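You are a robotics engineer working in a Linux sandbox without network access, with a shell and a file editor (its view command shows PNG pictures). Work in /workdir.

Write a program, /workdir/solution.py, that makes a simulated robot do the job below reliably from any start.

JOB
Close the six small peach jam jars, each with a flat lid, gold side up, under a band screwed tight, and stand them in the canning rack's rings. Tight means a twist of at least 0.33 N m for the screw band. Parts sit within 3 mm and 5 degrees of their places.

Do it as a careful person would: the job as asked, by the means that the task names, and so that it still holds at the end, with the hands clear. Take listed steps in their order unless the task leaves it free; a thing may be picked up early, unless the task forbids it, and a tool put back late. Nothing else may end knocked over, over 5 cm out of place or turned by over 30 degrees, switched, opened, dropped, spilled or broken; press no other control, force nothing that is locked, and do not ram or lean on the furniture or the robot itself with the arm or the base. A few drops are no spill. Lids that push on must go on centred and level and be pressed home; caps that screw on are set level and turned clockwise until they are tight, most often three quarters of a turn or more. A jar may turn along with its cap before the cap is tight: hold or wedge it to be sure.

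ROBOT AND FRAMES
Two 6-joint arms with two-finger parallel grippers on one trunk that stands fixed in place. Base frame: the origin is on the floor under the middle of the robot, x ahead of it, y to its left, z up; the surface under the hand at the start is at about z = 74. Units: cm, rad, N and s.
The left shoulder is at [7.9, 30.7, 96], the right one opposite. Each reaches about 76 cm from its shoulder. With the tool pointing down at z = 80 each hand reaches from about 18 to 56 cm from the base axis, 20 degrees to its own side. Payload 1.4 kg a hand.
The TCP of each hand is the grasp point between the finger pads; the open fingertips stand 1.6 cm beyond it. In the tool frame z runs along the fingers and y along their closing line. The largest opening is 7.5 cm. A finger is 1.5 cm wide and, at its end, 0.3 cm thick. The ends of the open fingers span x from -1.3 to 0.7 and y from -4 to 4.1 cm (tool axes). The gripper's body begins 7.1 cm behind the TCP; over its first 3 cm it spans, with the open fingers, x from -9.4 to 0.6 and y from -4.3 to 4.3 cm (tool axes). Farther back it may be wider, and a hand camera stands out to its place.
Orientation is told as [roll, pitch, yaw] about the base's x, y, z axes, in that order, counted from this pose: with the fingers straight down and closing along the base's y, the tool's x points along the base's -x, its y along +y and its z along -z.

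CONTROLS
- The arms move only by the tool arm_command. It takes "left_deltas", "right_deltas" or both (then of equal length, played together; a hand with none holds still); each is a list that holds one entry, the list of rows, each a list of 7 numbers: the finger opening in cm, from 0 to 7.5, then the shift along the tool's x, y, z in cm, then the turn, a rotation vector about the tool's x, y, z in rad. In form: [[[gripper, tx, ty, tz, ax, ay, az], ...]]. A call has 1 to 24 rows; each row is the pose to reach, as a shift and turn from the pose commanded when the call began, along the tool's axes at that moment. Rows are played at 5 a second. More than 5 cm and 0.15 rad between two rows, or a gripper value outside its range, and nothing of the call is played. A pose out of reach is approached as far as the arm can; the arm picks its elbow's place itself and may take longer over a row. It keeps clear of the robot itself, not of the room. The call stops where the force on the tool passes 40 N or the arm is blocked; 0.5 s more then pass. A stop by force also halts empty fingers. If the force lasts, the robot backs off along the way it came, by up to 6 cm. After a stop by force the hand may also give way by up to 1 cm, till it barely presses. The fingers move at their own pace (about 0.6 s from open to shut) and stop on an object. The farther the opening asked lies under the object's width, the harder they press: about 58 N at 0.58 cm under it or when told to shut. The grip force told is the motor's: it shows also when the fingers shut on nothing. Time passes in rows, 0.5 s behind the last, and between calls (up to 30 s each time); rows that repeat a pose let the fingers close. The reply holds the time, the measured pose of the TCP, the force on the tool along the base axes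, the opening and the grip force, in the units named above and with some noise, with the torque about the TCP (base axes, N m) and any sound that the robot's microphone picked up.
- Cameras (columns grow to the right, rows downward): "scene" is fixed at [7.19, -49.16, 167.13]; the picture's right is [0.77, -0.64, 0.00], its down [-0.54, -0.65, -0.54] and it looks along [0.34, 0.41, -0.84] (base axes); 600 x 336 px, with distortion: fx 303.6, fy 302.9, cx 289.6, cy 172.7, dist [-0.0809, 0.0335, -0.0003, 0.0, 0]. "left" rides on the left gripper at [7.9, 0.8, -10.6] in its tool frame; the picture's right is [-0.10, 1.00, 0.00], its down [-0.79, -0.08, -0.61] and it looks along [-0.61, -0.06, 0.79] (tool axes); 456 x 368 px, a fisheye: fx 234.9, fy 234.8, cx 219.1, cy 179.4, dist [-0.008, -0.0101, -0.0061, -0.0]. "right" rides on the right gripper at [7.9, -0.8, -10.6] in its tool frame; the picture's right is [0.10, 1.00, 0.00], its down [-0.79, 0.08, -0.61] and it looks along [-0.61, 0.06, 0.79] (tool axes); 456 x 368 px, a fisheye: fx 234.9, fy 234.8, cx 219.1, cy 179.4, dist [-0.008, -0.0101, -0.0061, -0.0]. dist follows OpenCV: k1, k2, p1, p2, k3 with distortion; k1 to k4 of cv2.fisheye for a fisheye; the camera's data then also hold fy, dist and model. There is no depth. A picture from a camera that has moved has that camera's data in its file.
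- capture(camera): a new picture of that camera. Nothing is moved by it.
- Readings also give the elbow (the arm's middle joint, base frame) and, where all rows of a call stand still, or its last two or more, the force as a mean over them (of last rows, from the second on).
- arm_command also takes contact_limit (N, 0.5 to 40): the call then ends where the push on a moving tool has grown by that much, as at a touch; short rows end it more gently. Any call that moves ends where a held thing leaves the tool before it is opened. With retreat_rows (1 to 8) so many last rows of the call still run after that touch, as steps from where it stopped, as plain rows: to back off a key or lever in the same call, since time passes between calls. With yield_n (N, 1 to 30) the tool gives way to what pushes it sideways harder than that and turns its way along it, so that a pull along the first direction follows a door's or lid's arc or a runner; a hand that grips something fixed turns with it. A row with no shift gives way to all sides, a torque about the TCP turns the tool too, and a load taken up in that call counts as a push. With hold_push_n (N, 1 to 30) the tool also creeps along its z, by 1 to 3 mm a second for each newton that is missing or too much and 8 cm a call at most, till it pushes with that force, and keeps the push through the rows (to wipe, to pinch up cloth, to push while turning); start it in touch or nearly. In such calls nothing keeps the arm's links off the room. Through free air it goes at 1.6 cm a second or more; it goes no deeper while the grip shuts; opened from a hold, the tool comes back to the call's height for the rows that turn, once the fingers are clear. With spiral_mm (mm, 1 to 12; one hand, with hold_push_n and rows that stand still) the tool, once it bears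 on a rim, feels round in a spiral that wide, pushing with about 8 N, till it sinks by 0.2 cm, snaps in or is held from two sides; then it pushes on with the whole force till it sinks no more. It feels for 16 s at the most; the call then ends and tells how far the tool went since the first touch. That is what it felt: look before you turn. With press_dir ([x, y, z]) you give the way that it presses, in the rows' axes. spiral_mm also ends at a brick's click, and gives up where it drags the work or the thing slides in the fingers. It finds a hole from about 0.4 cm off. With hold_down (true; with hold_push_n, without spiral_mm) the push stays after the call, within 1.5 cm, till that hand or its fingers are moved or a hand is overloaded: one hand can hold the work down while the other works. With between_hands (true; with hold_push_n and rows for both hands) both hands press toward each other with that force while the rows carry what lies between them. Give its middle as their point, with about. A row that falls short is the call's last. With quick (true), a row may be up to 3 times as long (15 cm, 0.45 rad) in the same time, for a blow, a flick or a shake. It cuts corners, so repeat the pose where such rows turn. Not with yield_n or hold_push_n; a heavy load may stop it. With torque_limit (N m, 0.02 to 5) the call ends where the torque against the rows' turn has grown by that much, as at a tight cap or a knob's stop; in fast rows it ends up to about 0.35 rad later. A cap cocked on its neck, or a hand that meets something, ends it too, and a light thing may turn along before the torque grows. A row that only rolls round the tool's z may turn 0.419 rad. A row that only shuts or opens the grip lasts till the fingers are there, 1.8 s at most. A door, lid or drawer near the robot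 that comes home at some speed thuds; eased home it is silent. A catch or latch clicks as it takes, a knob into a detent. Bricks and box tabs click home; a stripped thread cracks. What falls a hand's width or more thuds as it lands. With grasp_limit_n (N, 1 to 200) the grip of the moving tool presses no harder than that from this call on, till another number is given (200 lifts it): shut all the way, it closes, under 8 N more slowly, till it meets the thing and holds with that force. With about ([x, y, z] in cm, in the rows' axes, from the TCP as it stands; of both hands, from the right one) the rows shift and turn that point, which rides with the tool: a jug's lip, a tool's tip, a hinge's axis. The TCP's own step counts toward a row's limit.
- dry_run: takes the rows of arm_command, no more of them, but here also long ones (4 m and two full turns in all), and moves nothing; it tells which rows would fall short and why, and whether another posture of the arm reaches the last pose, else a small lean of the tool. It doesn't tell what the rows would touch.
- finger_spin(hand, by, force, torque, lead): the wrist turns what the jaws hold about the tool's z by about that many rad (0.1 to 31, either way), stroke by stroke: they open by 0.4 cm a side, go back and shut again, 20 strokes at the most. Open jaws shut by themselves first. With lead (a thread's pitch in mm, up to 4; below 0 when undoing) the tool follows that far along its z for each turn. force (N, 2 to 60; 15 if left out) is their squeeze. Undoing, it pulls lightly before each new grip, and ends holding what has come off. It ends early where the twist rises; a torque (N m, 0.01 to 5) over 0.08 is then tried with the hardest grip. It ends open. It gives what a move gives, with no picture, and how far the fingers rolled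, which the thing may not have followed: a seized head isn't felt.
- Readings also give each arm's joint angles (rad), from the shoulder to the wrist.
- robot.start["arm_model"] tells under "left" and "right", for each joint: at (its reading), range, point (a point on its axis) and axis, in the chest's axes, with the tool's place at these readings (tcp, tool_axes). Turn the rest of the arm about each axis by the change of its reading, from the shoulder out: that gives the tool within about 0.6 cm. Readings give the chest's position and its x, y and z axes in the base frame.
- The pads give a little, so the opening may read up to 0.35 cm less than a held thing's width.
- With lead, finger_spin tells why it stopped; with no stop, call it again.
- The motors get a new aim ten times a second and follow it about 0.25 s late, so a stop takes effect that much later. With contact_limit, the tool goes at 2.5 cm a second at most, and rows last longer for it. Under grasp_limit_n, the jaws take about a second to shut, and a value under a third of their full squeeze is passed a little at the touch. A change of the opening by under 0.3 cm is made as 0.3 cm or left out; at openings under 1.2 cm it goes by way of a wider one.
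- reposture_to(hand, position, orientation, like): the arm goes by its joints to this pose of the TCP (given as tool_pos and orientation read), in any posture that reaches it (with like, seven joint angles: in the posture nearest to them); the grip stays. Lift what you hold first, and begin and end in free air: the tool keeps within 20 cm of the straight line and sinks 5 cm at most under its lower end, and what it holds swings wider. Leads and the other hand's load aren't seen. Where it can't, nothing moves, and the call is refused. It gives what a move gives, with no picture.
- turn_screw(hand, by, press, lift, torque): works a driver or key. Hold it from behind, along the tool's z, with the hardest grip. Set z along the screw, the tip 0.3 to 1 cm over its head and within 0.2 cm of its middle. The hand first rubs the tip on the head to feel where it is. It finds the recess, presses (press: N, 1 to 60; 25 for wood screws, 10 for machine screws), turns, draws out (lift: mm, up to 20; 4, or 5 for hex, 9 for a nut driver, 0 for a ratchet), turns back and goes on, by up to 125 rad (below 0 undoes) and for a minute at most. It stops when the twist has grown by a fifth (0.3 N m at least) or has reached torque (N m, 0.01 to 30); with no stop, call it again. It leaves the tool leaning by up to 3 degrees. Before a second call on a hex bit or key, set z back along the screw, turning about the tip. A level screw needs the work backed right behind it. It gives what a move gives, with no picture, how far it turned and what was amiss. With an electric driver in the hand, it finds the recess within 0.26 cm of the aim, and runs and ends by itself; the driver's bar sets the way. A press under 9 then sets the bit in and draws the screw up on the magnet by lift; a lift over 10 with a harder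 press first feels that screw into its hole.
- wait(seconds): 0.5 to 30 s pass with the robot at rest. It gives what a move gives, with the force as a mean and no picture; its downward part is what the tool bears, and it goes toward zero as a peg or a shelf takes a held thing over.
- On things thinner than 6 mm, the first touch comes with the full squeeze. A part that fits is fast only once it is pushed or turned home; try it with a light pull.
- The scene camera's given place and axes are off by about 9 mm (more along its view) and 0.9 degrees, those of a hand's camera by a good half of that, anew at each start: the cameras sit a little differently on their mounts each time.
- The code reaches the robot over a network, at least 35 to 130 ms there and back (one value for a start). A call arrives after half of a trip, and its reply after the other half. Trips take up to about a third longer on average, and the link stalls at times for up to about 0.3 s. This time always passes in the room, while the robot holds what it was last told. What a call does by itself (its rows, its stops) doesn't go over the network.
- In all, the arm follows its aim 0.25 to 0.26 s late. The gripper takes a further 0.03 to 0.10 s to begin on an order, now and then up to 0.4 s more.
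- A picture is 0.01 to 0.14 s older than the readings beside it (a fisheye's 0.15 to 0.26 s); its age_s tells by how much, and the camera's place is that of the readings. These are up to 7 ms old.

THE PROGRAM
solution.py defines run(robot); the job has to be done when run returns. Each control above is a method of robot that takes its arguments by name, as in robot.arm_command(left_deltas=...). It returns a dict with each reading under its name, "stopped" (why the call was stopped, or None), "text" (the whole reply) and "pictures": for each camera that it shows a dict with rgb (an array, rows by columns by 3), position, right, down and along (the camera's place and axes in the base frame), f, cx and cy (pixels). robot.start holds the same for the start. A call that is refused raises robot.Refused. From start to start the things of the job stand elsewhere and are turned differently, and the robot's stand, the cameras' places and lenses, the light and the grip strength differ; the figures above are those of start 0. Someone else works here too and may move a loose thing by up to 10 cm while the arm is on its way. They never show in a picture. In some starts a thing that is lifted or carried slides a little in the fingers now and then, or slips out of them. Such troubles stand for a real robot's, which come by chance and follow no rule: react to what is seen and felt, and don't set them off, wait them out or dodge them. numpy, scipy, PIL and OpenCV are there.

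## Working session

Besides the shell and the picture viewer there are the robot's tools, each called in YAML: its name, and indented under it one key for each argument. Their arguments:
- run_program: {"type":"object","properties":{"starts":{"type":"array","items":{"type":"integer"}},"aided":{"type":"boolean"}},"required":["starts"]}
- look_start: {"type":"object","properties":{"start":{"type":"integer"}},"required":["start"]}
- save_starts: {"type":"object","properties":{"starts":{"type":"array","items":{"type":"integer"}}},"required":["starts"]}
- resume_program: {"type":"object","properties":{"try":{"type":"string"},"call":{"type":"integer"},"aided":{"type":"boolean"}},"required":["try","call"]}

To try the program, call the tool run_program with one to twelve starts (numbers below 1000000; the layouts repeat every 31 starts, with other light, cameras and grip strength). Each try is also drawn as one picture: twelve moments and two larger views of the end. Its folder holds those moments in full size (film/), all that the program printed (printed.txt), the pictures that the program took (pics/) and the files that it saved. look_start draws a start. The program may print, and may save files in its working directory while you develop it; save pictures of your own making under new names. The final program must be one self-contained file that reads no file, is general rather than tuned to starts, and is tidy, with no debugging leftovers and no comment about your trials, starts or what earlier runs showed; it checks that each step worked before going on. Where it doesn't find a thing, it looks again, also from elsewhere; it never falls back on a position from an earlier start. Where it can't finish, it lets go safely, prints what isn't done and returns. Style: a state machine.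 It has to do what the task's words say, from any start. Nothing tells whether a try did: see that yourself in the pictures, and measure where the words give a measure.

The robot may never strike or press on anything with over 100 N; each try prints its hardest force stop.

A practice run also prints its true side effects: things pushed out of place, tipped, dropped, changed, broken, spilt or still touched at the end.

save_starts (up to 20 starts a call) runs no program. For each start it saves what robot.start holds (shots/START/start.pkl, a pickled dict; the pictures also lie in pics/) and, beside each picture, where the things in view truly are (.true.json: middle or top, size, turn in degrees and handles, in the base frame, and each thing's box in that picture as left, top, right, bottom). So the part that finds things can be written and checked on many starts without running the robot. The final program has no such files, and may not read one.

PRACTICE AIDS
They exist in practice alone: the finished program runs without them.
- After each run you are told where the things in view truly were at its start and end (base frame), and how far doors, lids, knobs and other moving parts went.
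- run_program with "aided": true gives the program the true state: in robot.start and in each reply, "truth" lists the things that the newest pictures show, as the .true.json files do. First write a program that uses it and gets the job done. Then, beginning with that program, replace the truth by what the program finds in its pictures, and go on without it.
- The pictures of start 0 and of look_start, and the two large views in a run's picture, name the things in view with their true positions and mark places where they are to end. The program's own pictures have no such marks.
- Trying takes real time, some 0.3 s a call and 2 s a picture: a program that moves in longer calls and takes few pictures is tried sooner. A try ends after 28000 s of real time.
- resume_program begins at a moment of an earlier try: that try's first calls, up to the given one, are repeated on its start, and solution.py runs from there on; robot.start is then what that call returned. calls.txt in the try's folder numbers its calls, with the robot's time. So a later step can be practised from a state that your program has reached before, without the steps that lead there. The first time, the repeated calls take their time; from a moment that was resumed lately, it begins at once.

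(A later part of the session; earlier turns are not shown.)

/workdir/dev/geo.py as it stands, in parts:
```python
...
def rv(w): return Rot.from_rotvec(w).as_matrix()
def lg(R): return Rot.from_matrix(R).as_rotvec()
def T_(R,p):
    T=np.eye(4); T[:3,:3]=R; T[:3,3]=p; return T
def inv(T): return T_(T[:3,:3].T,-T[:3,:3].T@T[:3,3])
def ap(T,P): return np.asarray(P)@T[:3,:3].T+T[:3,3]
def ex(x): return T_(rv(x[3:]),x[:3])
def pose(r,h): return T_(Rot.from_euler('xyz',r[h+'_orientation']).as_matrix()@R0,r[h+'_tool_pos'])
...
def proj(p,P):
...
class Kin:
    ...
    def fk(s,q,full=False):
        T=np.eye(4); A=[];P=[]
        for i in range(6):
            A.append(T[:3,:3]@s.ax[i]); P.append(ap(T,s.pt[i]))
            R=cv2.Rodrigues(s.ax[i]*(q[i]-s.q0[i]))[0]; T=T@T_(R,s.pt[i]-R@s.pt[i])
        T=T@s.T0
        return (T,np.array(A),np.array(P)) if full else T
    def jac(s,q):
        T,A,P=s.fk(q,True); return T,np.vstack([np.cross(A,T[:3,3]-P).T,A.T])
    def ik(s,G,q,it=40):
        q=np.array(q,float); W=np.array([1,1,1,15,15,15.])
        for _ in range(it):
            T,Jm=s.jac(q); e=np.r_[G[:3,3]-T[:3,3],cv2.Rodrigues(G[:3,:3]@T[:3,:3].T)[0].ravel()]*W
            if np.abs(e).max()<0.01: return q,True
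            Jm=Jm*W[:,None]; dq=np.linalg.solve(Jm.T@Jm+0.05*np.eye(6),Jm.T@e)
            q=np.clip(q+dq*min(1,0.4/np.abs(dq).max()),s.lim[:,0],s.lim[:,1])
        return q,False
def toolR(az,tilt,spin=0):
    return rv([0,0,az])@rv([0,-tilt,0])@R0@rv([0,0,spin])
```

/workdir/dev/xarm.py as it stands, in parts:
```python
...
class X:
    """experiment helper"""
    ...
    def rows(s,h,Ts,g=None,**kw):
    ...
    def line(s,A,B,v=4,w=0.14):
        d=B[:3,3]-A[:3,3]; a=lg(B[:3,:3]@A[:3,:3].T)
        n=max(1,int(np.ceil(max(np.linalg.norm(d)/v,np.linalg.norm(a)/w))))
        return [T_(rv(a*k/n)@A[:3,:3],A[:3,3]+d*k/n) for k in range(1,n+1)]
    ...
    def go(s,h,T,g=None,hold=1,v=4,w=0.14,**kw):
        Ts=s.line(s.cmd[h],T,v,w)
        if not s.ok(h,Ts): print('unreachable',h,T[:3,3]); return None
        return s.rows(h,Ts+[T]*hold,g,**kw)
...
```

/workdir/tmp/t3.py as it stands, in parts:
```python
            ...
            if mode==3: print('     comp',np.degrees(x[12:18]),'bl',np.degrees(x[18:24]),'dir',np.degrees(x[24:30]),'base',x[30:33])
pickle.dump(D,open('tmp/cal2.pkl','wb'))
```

View /workdir/tmp/a.png

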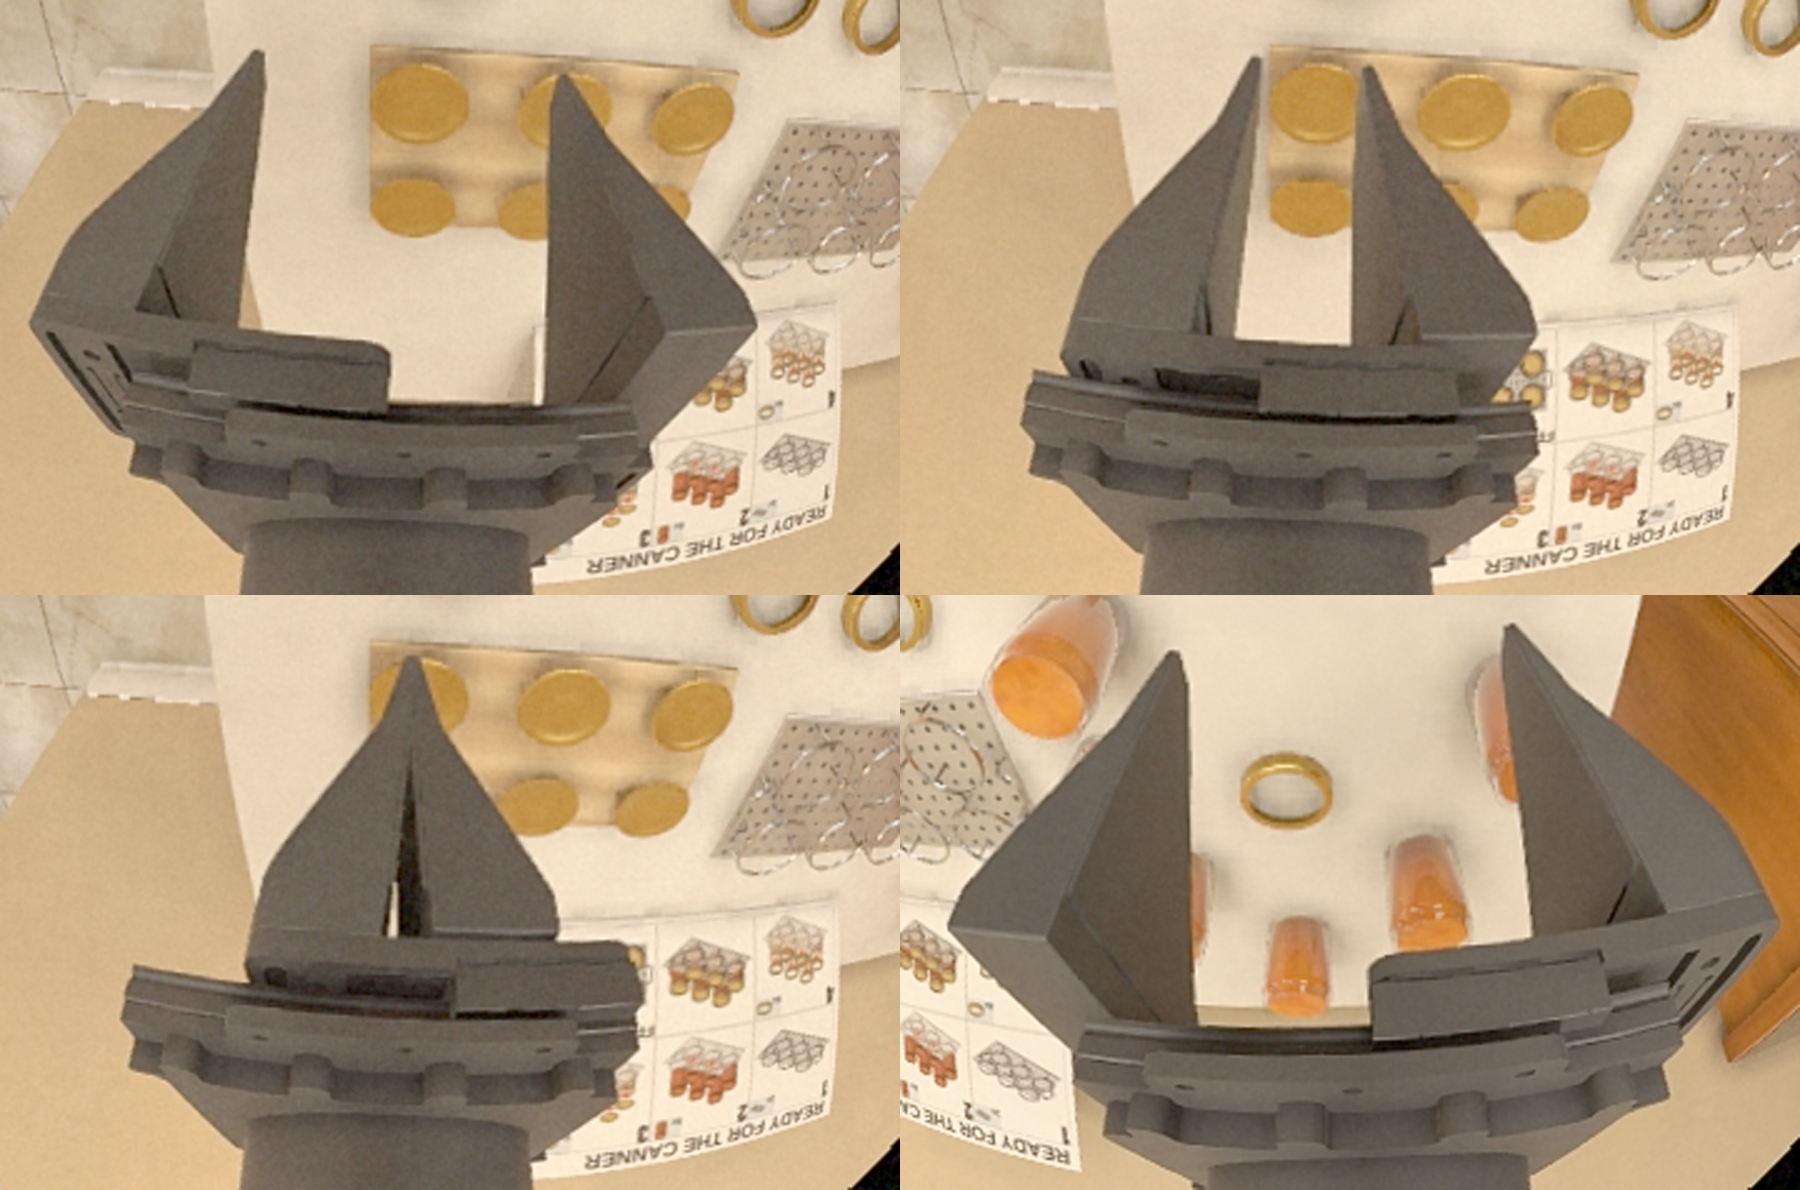

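```bash
cd /workdir; cat > tmp/t4.py <<'E'
exec(open('dev/geo.py').read())
import pickle
np.set_printoptions(linewidth=200,suppress=True,precision=1)
for s in (0,7,10,16):
    log=pickle.load(open(f'runs/004_start{s}/log.pkl','rb'))
    for h in ('left','right'):
        k=Kin(log[0][1]['arm_model'][h]); qp=None; E=[];Dq=[]
        for e in log:
            if e[0]=='move' and e[1]==h:
                q=np.array(e[3][h+'_joint angles'])[J]; qc,_=k.ik(e[2],q); qm,_=k.ik(pose(e[3],h),q)
                if qp is not None and np.abs(qc-qp).max()>0.01: E.append(qc-qm); Dq.append(qc-qp)
                qp=qc
        E=np.array(E)*1000;Dq=np.array(Dq)
        print(s,h,' | '.join('%.1f±%.1f %.1f±%.1f'%(E[Dq[:,j]>.05,j].mean(),E[Dq[:,j]>.05,j].std(),E[Dq[:,j]<-.05,j].mean(),E[Dq[:,j]<-.05,j].std()) for j in range(6)))
        if s==0 and h=='right':
            for a,b in list(zip(E,Dq))[:14]: print('    ',a,(b*1000).round(0))
E
python3 tmp/t4.py
```

```text
0 left 2.0±4.2 -2.5±3.6 | 6.7±5.2 -3.4±4.8 | -0.5±4.7 -5.5±10.1 | 0.6±5.5 2.5±5.3 | 3.8±5.2 -1.5±4.4 | 4.3±3.5 -3.1±3.9
0 right 0.6±2.8 -4.0±4.3 | 6.2±7.8 -6.6±5.3 | 4.6±5.5 -5.9±12.6 | 4.6±5.0 -1.5±7.0 | 2.9±2.8 -3.3±6.6 | 4.4±3.2 -3.1±3.0
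     [  0.7  20.5 -29.3  14.6   1.8   6.9] [1103.  497. -455. -460.  -19. 1970.]
     [-0.9 -6.2  5.5  1.5  4.4 -5.8] [  176.  -211.   174.   317.    -5. -1715.]
     [-1.5 -1.5  3.3 -4.7  5.2  0.4] [  21.   99.  -95. -253.   29.  184.]
     [-1.2  3.7 -0.8  2.3 -3.4 -5.1] [-331.  256. -338.  184.  -12.  -37.]
     [  6.5 -11.4   1.4   4.9   8.4   7.9] [ 336. -445.  806. -850.   84.  103.]
     [-8.3  4.2 -0.5  2.4 -8.6 -3.2] [-381. -391.  469.  209. -352.  698.]
     [ 1.   3.9 -6.3  5.3  1.8 -6.1] [  328.   870. -1242.   582.   313.  -646.]
     [-5.2  4.4 -5.4 -0.8 -9.7 -1. ] [ -56.   63.  -79. -106.  -90. -255.]
     [ 1.6 -8.6 10.5  0.2  3.9 -0. ] [ 168. -396.  311.  437.   69. -184.]
     [ -1.5  -9.7  22.6 -16.4  -3.    6.2] [ -13.  375. -366. -345.  -61.  196.]
     [-5.9 -3.7 -0.7 -0.6  2.9  4.5] [ -85. -203.  287. -219.   74.  162.]
     [-3.3 -4.5  3.1 -2.2 -2.4  5. ] [-552. -259.  710. -647. -345. 1279.]
     [ -3.2  11.1 -12.4   8.    4.   -5.5] [ 351.  265. -466.  209.  460. -296.]
     [  0.7 -10.8   4.   11.1   2.8   0.5] [  194.  -672.   804.   209.  -170. -2365.]
7 left 2.3±4.3 0.0±2.3 | 6.5±4.5 -1.9±6.2 | 3.0±7.1 -7.1±5.8 | 4.5±3.3 -4.6±4.7 | 0.2±4.4 0.1±5.0 | 3.4±4.3 -3.9±2.5
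7 right 1.9±2.0 -3.7±2.0 | 9.2±4.5 -5.9±4.2 | 4.1±6.2 -7.8±8.2 | 5.0±5.1 -4.0±4.5 | 3.2±3.6 -2.3±4.2 | 3.9±3.8 -2.7±2.2
10 left 2.9±2.9 0.0±3.7 | 5.3±3.6 -4.9±3.2 | 3.8±2.9 -7.0±5.6 | 5.9±4.6 -3.4±3.2 | 3.0±3.8 -1.6±4.5 | 3.3±2.9 -2.7±3.8
10 right 2.1±2.1 -1.7±2.1 | 7.7±2.2 -4.9±3.6 | 0.7±5.2 -10.6±4.6 | 7.2±5.7 -2.2±3.7 | 2.8±1.7 -1.7±4.9 | 2.5±3.2 -3.5±2.1
16 left 2.4±3.0 -1.2±4.3 | 4.9±7.2 -3.6±4.2 | 3.7±6.1 -1.9±14.8 | 0.2±9.0 -2.1±4.3 | 4.0±5.4 -2.1±3.9 | 3.2±3.5 -5.6±3.7
16 right 0.1±2.3 -2.2±2.1 | 7.3±4.0 -5.5±4.1 | 2.2±5.3 -5.8±7.0 | 2.5±4.8 -3.4±4.6 | 1.2±4.7 0.2±3.8 | 3.2±3.0 -2.2±3.1
```

```bash
cd /workdir; cat > dev/e_fric.py <<'E'
def run(robot):
    np.set_printoptions(linewidth=200,suppress=True,precision=1)
    x=X(robot); h='right'; k=x.kin[h]; rng=np.random.default_rng(0)
    G=T_(toolR(0.3,0.1),[38,-22,88]); x.go(h,G,v=2,hold=3)
    qg,_=k.ik(G,x.q(h)); qm=lambda: k.ik(x.pose(h),x.q(h))[0]
    for a in [0,2,4,6,8,10,12,14,16,14,12,10,8,6,4,2,0,-2,-4,-6,-8,-10,-12]:
        x.rows(h,[k.fk(qg+a/1000)]*2); print('hyst',a,(qm()-qg)*1000)
    for mode in ('slow','dither','slow','dither','slow','dither'):
        G=T_(toolR(rng.uniform(-.4,.6),rng.uniform(0,.5)),[rng.uniform(28,45),rng.uniform(-40,-15),rng.uniform(84,90)])
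        qg,_=k.ik(G,x.q(h)); A=x.cmd[h]; L=x.line(A,G,1.0,0.05); n=len(L); idx=sorted(set(int(round((n-1)*(0.5-0.5*np.cos(np.pi*t)))) for t in np.linspace(0,1,max(6,n*2//3))))
        x.rows(h,[L[i] for i in idx]+[G]); qc=qg.copy(); out=[]
        for it in range(5):
            e=qg-qm(); out.append(((x.pose(h)[:3,3]-G[:3,3])*10))
            if mode=='slow': qc=qc+e*1.0; x.rows(h,[k.fk(qc)]*2)
            else:
                if it: qc=qc+e
                x.rows(h,[k.fk(qc+a/1000) for a in (12,12,-10,-10,8,8,-6,-6,4,4,-2,-2,0)])
        print(mode,*out,'cmd-meas',(qc-qm())*1000)
E
cat dev/geo.py dev/xarm.py dev/e_fric.py > solution.py
```

```text
(no output)
```

run_program:
  starts: [0,10]

```text
start 0: the program ran to its end; ended at 106 s after 60 calls; force stops 0; side effects: none; picture: runs/005_start0/film.png
truly, at the start (base frame, cm): canning rack middle [51.3, 3.7, 75.6], turned -88.0 degrees; small peach jam jar middle [43.5, 56.7, 78.9], turned 111.0 degrees; flat jam lid middle [42.4, -21.0, 76.0], turned -178.0 degrees; small peach jam jar middle [72.5, 40.2, 78.9], turned -143.0 degrees; flat jam lid middle [42.7, -31.0, 76.0], turned -178.0 degrees; small peach jam jar middle [37.0, 28.5, 78.9], turned 84.0 degrees; flat jam lid middle [43.0, -41.0, 76.0], turned -178.0 degrees; small peach jam jar middle [60.8, 51.6, 78.9], turned 48.0 degrees; flat jam lid middle [52.4, -20.7, 76.0], turned -178.0 degrees; small peach jam jar middle [49.4, 27.3, 78.9], turned 119.0 degrees; flat jam lid middle [52.7, -30.7, 76.0], turned -178.0 degrees; small peach jam jar middle [61.7, 30.3, 78.9], turned -105.0 degrees; flat jam lid middle [53.0, -40.7, 76.0], turned -178.0 degrees; screw band middle [31.4, -6.5, 74.8], turned 176.0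 degrees; screw band middle [52.5, 40.7, 74.8], turned 164.0 degrees; screw band middle [31.6, -17.4, 74.8], turned 177.0 degrees
truly, at the end (base frame, cm): canning rack middle [51.3, 3.7, 75.6], turned -88.0 degrees; small peach jam jar middle [43.5, 56.7, 78.9], turned 111.0 degrees; flat jam lid middle [42.4, -21.0, 76.0], turned -178.0 degrees; small peach jam jar middle [72.5, 40.2, 78.9], turned -143.0 degrees; flat jam lid middle [42.7, -31.0, 76.0], turned -178.0 degrees; small peach jam jar middle [37.0, 28.5, 78.9], turned 84.0 degrees; flat jam lid middle [43.0, -41.0, 76.0], turned -178.0 degrees; small peach jam jar middle [60.8, 51.6, 78.9], turned 48.0 degrees; flat jam lid middle [52.4, -20.7, 76.0], turned -178.0 degrees; small peach jam jar middle [49.4, 27.3, 78.9], turned 119.0 degrees; flat jam lid middle [52.7, -30.7, 76.0], turned -178.0 degrees; small peach jam jar middle [61.7, 30.3, 78.9], turned -105.0 degrees; flat jam lid middle [53.0, -40.7, 76.0], turned -178.0 degrees; screw band middle [31.4, -6.5, 74.8], turned 176.0 degrees; screw band middle [52.5, 40.7, 74.8], turned 164.0 degrees; screw band middle [31.6, -17.4, 74.8], turned 177.0 degrees
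hyst 0 [ 4.7 -6.1  7.2 -1.1  0.8  7.7]
hyst 2 [ 4.6 -3.5  6.   1.4  2.9  7.5]
hyst 4 [ 7.6 -2.3  6.4 -0.4  5.   8.5]
hyst 6 [ 6.5 -0.6  8.   1.5  4.2  8.4]
hyst 8 [10.4  6.5  7.1  9.1  9.  10.2]
hyst 10 [11.8  4.3 13.5  7.9  9.   9.7]
hyst 12 [10.9  5.4 16.1  8.1  9.1  8.8]
hyst 14 [12.4  6.7 17.2  7.8  9.3 10.3]
hyst 16 [17.9 10.9 17.2 10.4 14.8 13.7]
hyst 14 [17.1 11.4 17.4  9.7 14.9 14.9]
hyst 12 [15.2 12.9 14.  11.6 14.8 13. ]
hyst 10 [13.  11.9  9.7 12.  11.6 12.9]
hyst 8 [11.5 13.6  3.  13.1  9.3 11.4]
hyst 6 [ 8.3 14.   3.3  9.3  9.2 11.2]
hyst 4 [ 6.  11.1  4.7  4.9  8.4  3.9]
hyst 2 [ 4.9  5.8  4.1 -1.3  7.9  4.8]
hyst 0 [ 7.2  7.7 -3.   1.   7.8  5.2]
hyst -2 [ 1.6  7.6 -4.   0.2  3.5  2.5]
hyst -4 [-2.7  6.7 -4.2 -2.3 -2.   0.3]
hyst -6 [-1.8  2.8 -6.3 -4.5 -0.8 -3.8]
hyst -8 [ -2.3  -2.7  -6.6 -10.7  -1.8  -6.1]
hyst -10 [ -4.6  -2.6 -15.   -8.1  -5.1  -6.4]
hyst -12 [ -5.6  -1.1 -25.1  -0.6  -4.3  -7.4]
slow [ 0.7  0.5 -0.3] [ 0.  -0.6  0.5] [-0.7  0.4  0.3] [-0.3  0.3 -0.1] [-0.3  0.4 -0.1] cmd-meas [-4.7  6.5 -6.6  0.7 -5.2 -4.5]
dither [-1.4 -0.4  0.1] [ 1.   1.2 -1.3] [-1.6 -1.1  0.9] [ 0.1 -0.4 -1. ] [1.4 1.3 1.2] cmd-meas [-3.7  3.7 -1.4 -0.7 -0.3  0.2]
slow [ 0.1  1.5 -0.8] [-0.1 -0.6  1.4] [ 0.4 -0.1  0.9] [ 0.3 -0.1 -1.4] [-0.1 -0.1 -1.4] cmd-meas [-2.1 -4.6 -3.   5.4 -2.7 -5.2]
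dither [1.4 0.4 1.5] [ 1.8 -0.7 -0.4] [-2.1  1.5  0.5] [ 1.2  0.2 -1. ] [-0.9 -0.8 -0.1] cmd-meas [ 2.  -1.4  2.5 -1.8  2.5  5.1]
slow [ 1.3 -0.3  2.1] [ 0.7  0.9 -0.4] [-0.4 -0.4 -1. ] [-0.5  0.7 -0.9] [-1.5 -0.7 -0.7] cmd-meas [ 1.3 -2.9  4.3 -2.9  4.2  5.5]
dither [ 0.4 -1.1 -2.4] [ 0.7  0.4 -0.6] [0.2 0.4 1. ] [-1.  -0.3 -0.8] [-0.2  0.5  0.9] cmd-meas [-0.7 -3.3  2.2 -0.7  1.2  1.5]

start 10: the program ran to its end; ended at 102 s after 60 calls; force stops 0; side effects: none; picture: runs/005_start10/film.png
truly, at the start (base frame, cm): canning rack middle [43.4, 9.0, 75.6], turned -1.0 degrees; small peach jam jar middle [46.5, 52.9, 78.9], turned -151.0 degrees; flat jam lid middle [44.4, -18.7, 76.0], turned 167.0 degrees; small peach jam jar middle [42.9, 37.3, 78.9], turned -178.0 degrees; flat jam lid middle [42.1, -28.4, 76.0], turned 167.0 degrees; small peach jam jar middle [46.3, 27.1, 78.9], turned 88.0 degrees; flat jam lid middle [39.9, -38.2, 76.0], turned 167.0 degrees; small peach jam jar middle [65.9, 47.4, 78.9], turned -37.0 degrees; flat jam lid middle [54.1, -20.9, 76.0], turned 167.0 degrees; small peach jam jar middle [52.5, 39.9, 78.9], turned 180.0 degrees; flat jam lid middle [51.9, -30.6, 76.0], turned 167.0 degrees; small peach jam jar middle [62.9, 28.5, 78.9], turned -150.0 degrees; flat jam lid middle [49.7, -40.4, 76.0], turned 167.0 degrees; screw band middle [27.4, -8.0, 74.8], turned 34.0 degrees; screw band middle [33.3, 24.0, 74.8], turned -175.0 degrees; screw band middle [48.2, -7.7, 74.8], turned 157.0 degrees
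truly, at the end (base frame, cm): canning rack middle [43.4, 9.0, 75.6], turned -1.0 degrees; small peach jam jar middle [46.5, 52.9, 78.9], turned -151.0 degrees; flat jam lid middle [44.4, -18.7, 76.0], turned 167.0 degrees; small peach jam jar middle [42.9, 37.3, 78.9], turned -178.0 degrees; flat jam lid middle [42.1, -28.4, 76.0], turned 167.0 degrees; small peach jam jar middle [46.3, 27.1, 78.9], turned 88.0 degrees; flat jam lid middle [39.9, -38.2, 76.0], turned 167.0 degrees; small peach jam jar middle [65.9, 47.4, 78.9], turned -37.0 degrees; flat jam lid middle [54.1, -20.9, 76.0], turned 167.0 degrees; small peach jam jar middle [52.5, 39.9, 78.9], turned 180.0 degrees; flat jam lid middle [51.9, -30.6, 76.0], turned 167.0 degrees; small peach jam jar middle [62.9, 28.5, 78.9], turned -150.0 degrees; flat jam lid middle [49.7, -40.4, 76.0], turned 167.0 degrees; screw band middle [27.4, -8.0, 74.8], turned 34.0 degrees; screw band middle [33.3, 24.0, 74.8], turned -175.0 degrees; screw band middle [48.2, -7.7, 74.8], turned 157.0 degrees
hyst 0 [ 6.3  1.2 -4.9  4.5  4.6  5.3]
hyst 2 [ 4.1  0.6  8.2 -2.9  3.7  4.1]
hyst 4 [ 4.6  0.6  7.4 -1.1  3.8  4.5]
hyst 6 [5.8 3.6 6.2 6.1 3.3 5.7]
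hyst 8 [7.6 4.3 5.8 7.6 6.4 5.5]
hyst 10 [ 5.4  6.8 10.   5.9  7.6  5.3]
hyst 12 [12.1 10.  12.3 11.3  9.4  9.9]
hyst 14 [12.1  8.  19.2  8.5  9.6 12. ]
hyst 16 [14.1 14.  18.7 14.9 12.  11.9]
hyst 14 [12.1 12.4 17.3 15.9 12.  11.9]
hyst 12 [11.7 13.6 14.1  8.9 11.6 11.5]
hyst 10 [11.1 13.1 12.7 10.9 11.6 10.9]
hyst 8 [11.5 13.7 11.9  8.9 11.4 10.3]
hyst 6 [ 8.5 10.3  9.8  2.5  9.  10.3]
hyst 4 [ 8.2 10.4  6.7  5.6  8.9 10.1]
hyst 2 [ 5.2  6.7  8.4 -1.3  5.4  8.1]
hyst 0 [2.2 7.7 2.  1.1 4.  5.2]
hyst -2 [-0.1  0.6  4.4 -8.1  2.3  3.9]
hyst -4 [-0.8  1.  -4.3 -1.8  2.2  4.2]
hyst -6 [-2.8  0.6 -7.7 -5.8 -1.  -2.7]
hyst -8 [-3.4 -0.9 -9.2 -6.6 -4.2 -3.3]
hyst -10 [ -3.7  -0.  -12.2  -4.6  -4.3  -3.6]
hyst -12 [ -8.   -4.  -10.5 -12.1  -6.9  -3.8]
slow [ 1.3 -0.3 -1. ] [ 0.2 -0.4 -0.1] [-0.7  0.2  0.3] [-0.6  0.4  0.2] [-0.6  0.4  0.3] cmd-meas [ 2.3  4.7 -4.4  0.9  4.6  0.4]
dither [-1.7 -1.2 -0.2] [-1.1  0.5 -0.9] [ 0.1 -0.7 -0.8] [0.3 0.3 0.5] [-0.4  0.7 -0.6] cmd-meas [-0.7 -2.7  1.5  0.9 -0.9 -2.3]
slow [0.5 1.7 0.7] [-0.4  0.1  0.3] [ 0.4 -1.2  0.1] [ 0.3 -0.7 -1.3] [-1.4  0.1 -0.4] cmd-meas [-0.1  1.  -0.1 -0.7 -2.4 -1.3]
dither [ 0.6 -0.5 -1.7] [ 0.5  0.2 -0.5] [ 0.1 -0.6  0.1] [0.9 0.6 0.9] [-1.8  0.5 -1. ] cmd-meas [ 2.   0.8 -0.3  0.6  0.4 -1.1]
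slow [-0.1 -1.6  0.5] [0.5 0.1 0.2] [0.6 0.2 0.2] [0.4 0.9 0.4] [0.4 0.5 0.4] cmd-meas [-3.1  0.4 -1.8  3.2 -1.  -0.9]
dither [-0.3 -0.8 -1.9] [ 0.3 -0.2 -0. ] [-0.6  1.2 -0.8] [1.  0.4 0.6] [-0.3 -1.1 -0.1] cmd-meas [-0.1 -0.2  0.8 -3.1 -1.8 -2.5]
```

```bash
cd /workdir; cat runs/005_start0/printed.txt; tail -n 6 runs/005_start10/printed.txt
```

```text
hyst 0 [ 4.7 -6.1  7.2 -1.1  0.8  7.7]
hyst 2 [ 4.6 -3.5  6.   1.4  2.9  7.5]
hyst 4 [ 7.6 -2.3  6.4 -0.4  5.   8.5]
hyst 6 [ 6.5 -0.6  8.   1.5  4.2  8.4]
hyst 8 [10.4  6.5  7.1  9.1  9.  10.2]
hyst 10 [11.8  4.3 13.5  7.9  9.   9.7]
hyst 12 [10.9  5.4 16.1  8.1  9.1  8.8]
hyst 14 [12.4  6.7 17.2  7.8  9.3 10.3]
hyst 16 [17.9 10.9 17.2 10.4 14.8 13.7]
hyst 14 [17.1 11.4 17.4  9.7 14.9 14.9]
hyst 12 [15.2 12.9 14.  11.6 14.8 13. ]
hyst 10 [13.  11.9  9.7 12.  11.6 12.9]
hyst 8 [11.5 13.6  3.  13.1  9.3 11.4]
hyst 6 [ 8.3 14.   3.3  9.3  9.2 11.2]
hyst 4 [ 6.  11.1  4.7  4.9  8.4  3.9]
hyst 2 [ 4.9  5.8  4.1 -1.3  7.9  4.8]
hyst 0 [ 7.2  7.7 -3.   1.   7.8  5.2]
hyst -2 [ 1.6  7.6 -4.   0.2  3.5  2.5]
hyst -4 [-2.7  6.7 -4.2 -2.3 -2.   0.3]
hyst -6 [-1.8  2.8 -6.3 -4.5 -0.8 -3.8]
hyst -8 [ -2.3  -2.7  -6.6 -10.7  -1.8  -6.1]
hyst -10 [ -4.6  -2.6 -15.   -8.1  -5.1  -6.4]
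hyst -12 [ -5.6  -1.1 -25.1  -0.6  -4.3  -7.4]
slow [ 0.7  0.5 -0.3] [ 0.  -0.6  0.5] [-0.7  0.4  0.3] [-0.3  0.3 -0.1] [-0.3  0.4 -0.1] cmd-meas [-4.7  6.5 -6.6  0.7 -5.2 -4.5]
dither [-1.4 -0.4  0.1] [ 1.   1.2 -1.3] [-1.6 -1.1  0.9] [ 0.1 -0.4 -1. ] [1.4 1.3 1.2] cmd-meas [-3.7  3.7 -1.4 -0.7 -0.3  0.2]
slow [ 0.1  1.5 -0.8] [-0.1 -0.6  1.4] [ 0.4 -0.1  0.9] [ 0.3 -0.1 -1.4] [-0.1 -0.1 -1.4] cmd-meas [-2.1 -4.6 -3.   5.4 -2.7 -5.2]
dither [1.4 0.4 1.5] [ 1.8 -0.7 -0.4] [-2.1  1.5  0.5] [ 1.2  0.2 -1. ] [-0.9 -0.8 -0.1] cmd-meas [ 2.  -1.4  2.5 -1.8  2.5  5.1]
slow [ 1.3 -0.3  2.1] [ 0.7  0.9 -0.4] [-0.4 -0.4 -1. ] [-0.5  0.7 -0.9] [-1.5 -0.7 -0.7] cmd-meas [ 1.3 -2.9  4.3 -2.9  4.2  5.5]
dither [ 0.4 -1.1 -2.4] [ 0.7  0.4 -0.6] [0.2 0.4 1. ] [-1.  -0.3 -0.8] [-0.2  0.5  0.9] cmd-meas [-0.7 -3.3  2.2 -0.7  1.2  1.5]
slow [ 1.3 -0.3 -1. ] [ 0.2 -0.4 -0.1] [-0.7  0.2  0.3] [-0.6  0.4  0.2] [-0.6  0.4  0.3] cmd-meas [ 2.3  4.7 -4.4  0.9  4.6  0.4]
dither [-1.7 -1.2 -0.2] [-1.1  0.5 -0.9] [ 0.1 -0.7 -0.8] [0.3 0.3 0.5] [-0.4  0.7 -0.6] cmd-meas [-0.7 -2.7  1.5  0.9 -0.9 -2.3]
slow [0.5 1.7 0.7] [-0.4  0.1  0.3] [ 0.4 -1.2  0.1] [ 0.3 -0.7 -1.3] [-1.4  0.1 -0.4] cmd-meas [-0.1  1.  -0.1 -0.7 -2.4 -1.3]
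dither [ 0.6 -0.5 -1.7] [ 0.5  0.2 -0.5] [ 0.1 -0.6  0.1] [0.9 0.6 0.9] [-1.8  0.5 -1. ] cmd-meas [ 2.   0.8 -0.3  0.6  0.4 -1.1]
slow [-0.1 -1.6  0.5] [0.5 0.1 0.2] [0.6 0.2 0.2] [0.4 0.9 0.4] [0.4 0.5 0.4] cmd-meas [-3.1  0.4 -1.8  3.2 -1.  -0.9]
dither [-0.3 -0.8 -1.9] [ 0.3 -0.2 -0. ] [-0.6  1.2 -0.8] [1.  0.4 0.6] [-0.3 -1.1 -0.1] cmd-meas [-0.1 -0.2  0.8 -3.1 -1.8 -2.5]
```

```bash
cd /workdir
cat > dev/tips.py <<'E'
def fingertips(rgbs,guess):
    g=np.median([im.astype(np.float32).mean(2)/np.percentile(im[60:200,120:320].mean(2),75) for im in rgbs],0)
    out=[]
    for u,v in np.round(guess).astype(int):
        w=cv2.resize(g[v-32:v+40,u-36:u+36],None,fx=4,fy=4,interpolation=cv2.INTER_CUBIC)
        lo,hi=np.percentile(w[-60:],8),np.percentile(w,70)
        n,lab,st,_=cv2.connectedComponentsWithStats((w<(lo+hi)/2).astype(np.uint8))
        k=1+np.argmax(st[1:,4]); Y,X=np.nonzero(lab==k); m=Y<Y.min()+16
        out.append([u-36+(X[m].mean()+.5)/4-.5,v-32+(Y[m].mean()+.5)/4-.5])
    return np.array(out)
E
cat > tmp/t5.py <<'E'
for f in ('geo','holes','tips'): exec(open(f'dev/{f}.py').read())
import pickle,sys
np.set_printoptions(linewidth=200,suppress=True,precision=2)
D=pickle.load(open('tmp/cal2.pkl','rb'))
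def fkb(k,Q):
    n=len(Q); T=np.tile(np.eye(4),(n,1,1)); A=[];P=[]
    for i in range(6):
        A.append(T[:,:3,:3]@k.ax[i]); P.append(T[:,:3,:3]@k.pt[i]+T[:,:3,3])
        S=np.tile(np.eye(4),(n,1,1)); S[:,:3,:3]=Rot.from_rotvec(np.outer(Q[:,i]-k.q0[i],k.ax[i])).as_matrix(); S[:,:3,3]=k.pt[i]-S[:,:3,:3]@k.pt[i]; T=T@S
    return T@k.T0
sets=[]
for s,d in D.items():
    log=pickle.load(open(f'runs/004_start{s}/log.pkl','rb'))
    for h in ('left','right'):
        k=Kin(d['model'][h]); O=[o for o in d['obs'] if o['h']==h]
        X0=T_(Rot.from_matrix([(inv(o['tool'])@o['T'])[:3,:3] for o in O]).mean().as_matrix(),np.mean([(inv(o['tool'])@o['T'])[:3,3] for o in O],0))
        pics=[e[3] for e in log if e[0]=='pic' and e[1]==h and e[2]=='rack']; p=pics[0]
        guess=proj(p,ap(inv(X0),[[0,-3.85,1.6],[0,3.85,1.6]]))
        tips=fingertips([p['rgb'] for p in pics],guess); t2=fingertips([p['rgb'] for p in pics[:7]],guess)
        print(s,h,X0[:3,3].round(3),lg(X0[:3,:3]).round(4).tolist(),tips.ravel(),(t2-tips).ravel())
        Q=np.array([k.ik(o['T']@inv(X0),o['q'])[0] for o in O])
        sets.append(dict(s=s,h=h,k=k,O=O,X0=X0,tips=tips,p=p,Q=Q,tau=np.array([o['tau'] for o in O]),dq=np.array([o['dq'] for o in O]),Tt=np.array([o['Tt'] for o in O]),rack=d['rack']))
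S=list(D)
def res(x,raw=False):
    g=x[:22]; R=[];RAW=[]
    for i,c in enumerate(sets):
        y=x[22+12+12*i:22+12+12*i+12]; rk=x[22+3*S.index(c['s']):][:3]
        F=fkb(c['k'],c['Q']+y[:6]+g[:6]*c['tau']+g[6:12]*np.tanh(c['dq']/0.03)+g[16:22]*np.tanh(c['tau']/0.1))
        X=T_(rv(y[9:])@c['X0'][:3,:3],c['X0'][:3,3]+y[6:9])
        W=c['rack']@ex(np.r_[rk[:2],g[12],0,0,rk[2]])@inv(c['rack'])
        E=np.linalg.inv(F)@W@c['Tt']@inv(X)
        r=np.c_[E[:,:3,3]*10,np.degrees(Rot.from_matrix(E[:,:3,:3]).as_rotvec())]
        if 'good' in c: r=r[c['good']]
        t=proj(c['p'],ap(inv(X),[[g[13],-g[14],g[15]],[g[13],g[14],g[15]]]))-c['tips']
        RAW.append((r,t,y))
        R+=[(r/np.r_[[.6]*3,[.12]*3]).ravel(),t.ravel()/0.2,y[:6]/np.radians([.5,.3,.5,2,2,2]),y[6:9]/0.4,y[9:]/0.006,rk/[.05,.05,.006]]
    R+=[g[:12]/0.02,g[16:22]/0.01,[(g[14]-3.85)/0.02,g[12]/0.2]]
    return RAW if raw else np.concatenate(R)
x=np.zeros(22+12+96); x[13:16]=[0,3.85,1.4]
x=least_squares(res,x,loss='soft_l1',max_nfev=12).x
for c,(r,t,y) in zip(sets,res(x,True)): c['good']=np.abs(r[:,:3]).max(1)<6
x=least_squares(res,x,max_nfev=12).x
print('comp',np.degrees(x[:6]),'dir',np.degrees(x[6:12]),'bl',np.degrees(x[16:22]),'z',x[12],'tip',x[13:16]); print(x[22:34])
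for c,(r,t,y) in zip(sets,res(x,True)): print(c['s'],c['h'],len(r),r.std(0),t.ravel(),np.degrees(y[:6]),y[6:9],np.degrees(y[9:]))
E
time python3 tmp/t5.py
```

```text
0 left [  7.98   0.79 -10.66] [-0.4952, -0.5458, 1.6027] [158.72 154.03 294.14 142.92] [ 0.05 -0.01  0.04 -0.02]
0 right [  7.93  -0.81 -10.64] [-0.5344, -0.483, 1.4174] [152.25 151.38 275.29 161.28] [-0.04 -0.01 -0.11  0.01]
7 left [  7.95   0.73 -10.64] [-0.4951, -0.5475, 1.6022] [149.79 156.3  279.37 144.15] [ 0.09 -0.16  0.07 -0.03]
7 right [  7.92  -0.76 -10.63] [-0.5336, -0.4834, 1.4168] [143.01 148.64 283.65 160.61] [-0.   -0.19 -0.25 -0.86]
10 left [  7.96   0.74 -10.65] [-0.4972, -0.5462, 1.6003] [157.36 156.29 282.82 145.16] [-0.01 -0.19  0.04  0.19]
10 right [  7.92  -0.77 -10.62] [-0.5344, -0.4828, 1.4148] [152.11 159.86 278.47 169.81] [ 0.06 -1.17  0.05 -0.  ]
16 left [  7.95   0.82 -10.64] [-0.4968, -0.5471, 1.6014] [157.26 161.56 286.58 151.56] [-0.02  0.02  0.08  0.06]
16 right [  7.96  -0.8  -10.66] [-0.5338, -0.4836, 1.4153] [154.96 152.22 287.19 163.65] [-0.1  -0.13  0.05 -0.  ]
comp [ 0.    0.03  0.05  0.13 -0.51  0.09] dir [-0.09 -0.02 -0.02 -0.03 -0.03 -0.06] bl [ 0.   -0.02 -0.39  0.5   0.08  0.21] z 0.4001260933870368 tip [0.68 3.83 1.01]
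[-0.05  0.13 -0.    0.21  0.28 -0.01 -0.34  0.13  0.02  0.34  0.14 -0.01]
0 left 12 [0.57 0.63 0.68 0.13 0.07 0.1 ] [ 0.14 -0.02 -0.2   0.14] [ 0.01 -0.07 -0.1  -0.17  0.83  3.62] [-0.85 -0.48  0.48] [ 0.26 -0.04  0.07]
0 right 24 [0.45 0.64 0.46 0.1  0.13 0.12] [0.   0.1  0.01 0.01] [ 0.52 -0.43  0.19 -0.8   1.25  0.73] [ 0.31  0.26 -0.4 ] [-0.28 -0.16 -0.22]
7 left 22 [0.77 0.86 1.05 0.16 0.15 0.16] [ 0.33  0.09  0.08 -0.16] [ 1.16 -0.88  0.55 -2.2   1.86  0.96] [-0.53  0.31  0.02] [-0.13  0.04  0.57]
7 right 11 [0.51 0.95 1.08 0.14 0.26 0.2 ] [-0.02  0.1  -0.02 -0.09] [ 0.53  0.02  0.01 -0.65  3.1   1.1 ] [-0.83  0.15  1.09] [-0.79  0.21 -0.73]
10 left 8 [1.19 1.45 3.02 0.17 0.2  0.2 ] [-0.59  0.04  0.44  0.15] [-0.22  1.92 -1.19  2.3   0.23 -4.01] [-0.25 -0.05 -0.23] [-0.04 -0.13  0.27]
10 right 20 [0.68 0.64 0.56 0.12 0.16 0.16] [-0.14 -0.02  0.17 -0.02] [ 0.78 -0.07  0.17 -0.22  1.67 -0.64] [0.57 0.1  0.28] [-0.29 -0.48 -0.05]
16 left 23 [0.92 0.89 0.86 0.12 0.07 0.12] [ 0.38  0.09 -0.2  -0.19] [ 1.4  -0.72  0.33 -2.02  1.42 -0.05] [ 0.   -0.33  0.2 ] [-0.21 -0.47 -0.27]
16 right 24 [0.71 0.72 0.69 0.1  0.17 0.15] [ 0.11  0.1   0.16 -0.32] [-0.98  0.23 -0.26  0.91 -0.02  2.72] [-0.23 -0.17  0.59] [-0.29 -0.34 -0.18]
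real	0m7.984s
user	0m8.969s
sys	0m0.398s
```

```bash
cd /workdir; python3 - <<'E'
s=open('tmp/t5.py').read()
a=s.index("x=least_squares(res,x,loss='soft_l1'")
s=s[:a].replace("print(s,h,X0","0 and print(s,h,X0")+'''
def snap(x):
    for c,(r,t,y) in zip(sets,res(x,True)):
        F=fkb(c['k'],c['Q']+y[:6]); X=T_(rv(y[9:])@c['X0'][:3,:3],c['X0'][:3,3]+y[6:9])
        d=((F@X)[:,:3,3]-c['Tt'][:,:3,3])@c['rack'][:3,:3]; n=np.round(d[:,:2]/2)*2
        c['Tt'][:,:3,3]+=np.c_[n,np.zeros(len(n))]@c['rack'][:3,:3].T
for it in range(3):
    x=least_squares(res,x,loss='cauchy',f_scale=2,max_nfev=40,x_scale='jac').x; snap(x)
r=least_squares(res,x,max_nfev=30,x_scale='jac'); x=r.x; sd=np.sqrt(np.diag(np.linalg.inv(r.jac.T@r.jac)))
print('comp',np.degrees(x[:6]),'dir',np.degrees(x[6:12]),'bl',np.degrees(x[16:22]),'z',x[12],'tip',x[13:16]); print(x[22:34]); print('sd',np.degrees(sd[:12]),sd[12:16],np.degrees(sd[16:22]))
for c,(r,t,y) in zip(sets,res(x,True)): print(c['s'],c['h'],len(r),r.std(0),t.ravel(),np.degrees(y[:6]),y[6:9],np.degrees(y[9:]))
print(sets[0]['tau'][:6])
'''
open('tmp/t5.py','w').write(s)
E
time python3 tmp/t5.py
```

```text
comp [ 0.    0.04 -0.    0.25 -1.15  0.11] dir [-0.1  -0.03 -0.02 -0.02 -0.03 -0.05] bl [ 0.   -0.3  -0.09  0.41  0.15  0.25] z 0.5054281037394501 tip [0.69 3.82 0.95]
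[-0.06  0.14 -0.    0.29  0.3  -0.01  0.1  -0.02 -0.    0.35  0.14 -0.01]
sd [1.15 0.   0.03 0.05 0.79 1.12 0.01 0.01 0.01 0.01 0.01 0.01] [0.04 0.03 0.02 0.06] [0.57 0.12 0.22 0.09 0.1  0.18]
0 left 26 [0.61 0.6  0.65 0.11 0.11 0.12] [ 0.16  0.07 -0.07  0.07] [ 0.    0.05 -0.15 -0.11  0.86  3.7 ] [-0.88 -0.47  0.43] [0.28 0.1  0.16]
0 right 26 [0.46 0.68 0.44 0.1  0.14 0.12] [-0.    0.12 -0.01  0.05] [ 0.5  -0.2  -0.02 -0.61  1.25  0.74] [ 0.31  0.26 -0.44] [-0.28 -0.16 -0.23]
7 left 26 [0.84 0.89 1.08 0.17 0.16 0.18] [ 0.3  -0.01  0.03 -0.16] [ 1.31 -0.47  0.22 -2.01  1.96  1.09] [-0.53  0.32 -0.02] [-0.07  0.05  0.55]
7 right 26 [0.7  0.94 0.85 0.14 0.26 0.24] [-0.17 -0.05  0.04 -0.06] [ 0.3   0.28 -0.28 -0.14  2.78  0.71] [-0.8   0.21  1.09] [-0.54 -0.04 -0.66]
10 left 26 [0.64 0.95 1.18 0.14 0.16 0.17] [ 0.01  0.29  0.37 -0.1 ] [ 0.54 -0.15  0.85  2.92  0.01 -3.87] [-0.16 -0.06 -0.3 ] [-0.14 -0.36  0.51]
10 right 26 [0.72 0.72 0.93 0.12 0.2  0.19] [-0.22  0.02  0.25  0.02] [ 0.51  0.52 -0.49  0.09  2.05 -0.09] [0.56 0.11 0.25] [-0.28 -0.49 -0.05]
16 left 26 [0.92 0.9  0.88 0.12 0.1  0.12] [ 0.31  0.09 -0.11 -0.23] [ 1.45 -0.52  0.21 -1.89  1.48  0.01] [-0.02 -0.32  0.17] [-0.19 -0.41 -0.24]
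16 right 26 [0.73 0.72 0.71 0.1  0.17 0.15] [ 0.12  0.12  0.14 -0.3 ] [-1.01  0.42 -0.4   1.07 -0.02  2.71] [-0.22 -0.17  0.55] [-0.31 -0.34 -0.19]
[[ 0.    8.42  5.14  0.34 -0.01 -0.  ]
 [ 0.    8.33  5.29  0.59 -0.02 -0.  ]
 [ 0.    9.98  5.14  0.23 -0.    0.  ]
 [ 0.    6.91  5.68  0.74 -0.06  0.  ]
 [ 0.    3.94  5.54  0.66  0.04 -0.  ]
 [ 0.   11.1   5.28  0.57 -0.03  0.01]]
real	0m31.369s
user	0m38.588s
sys	0m0.238s
```

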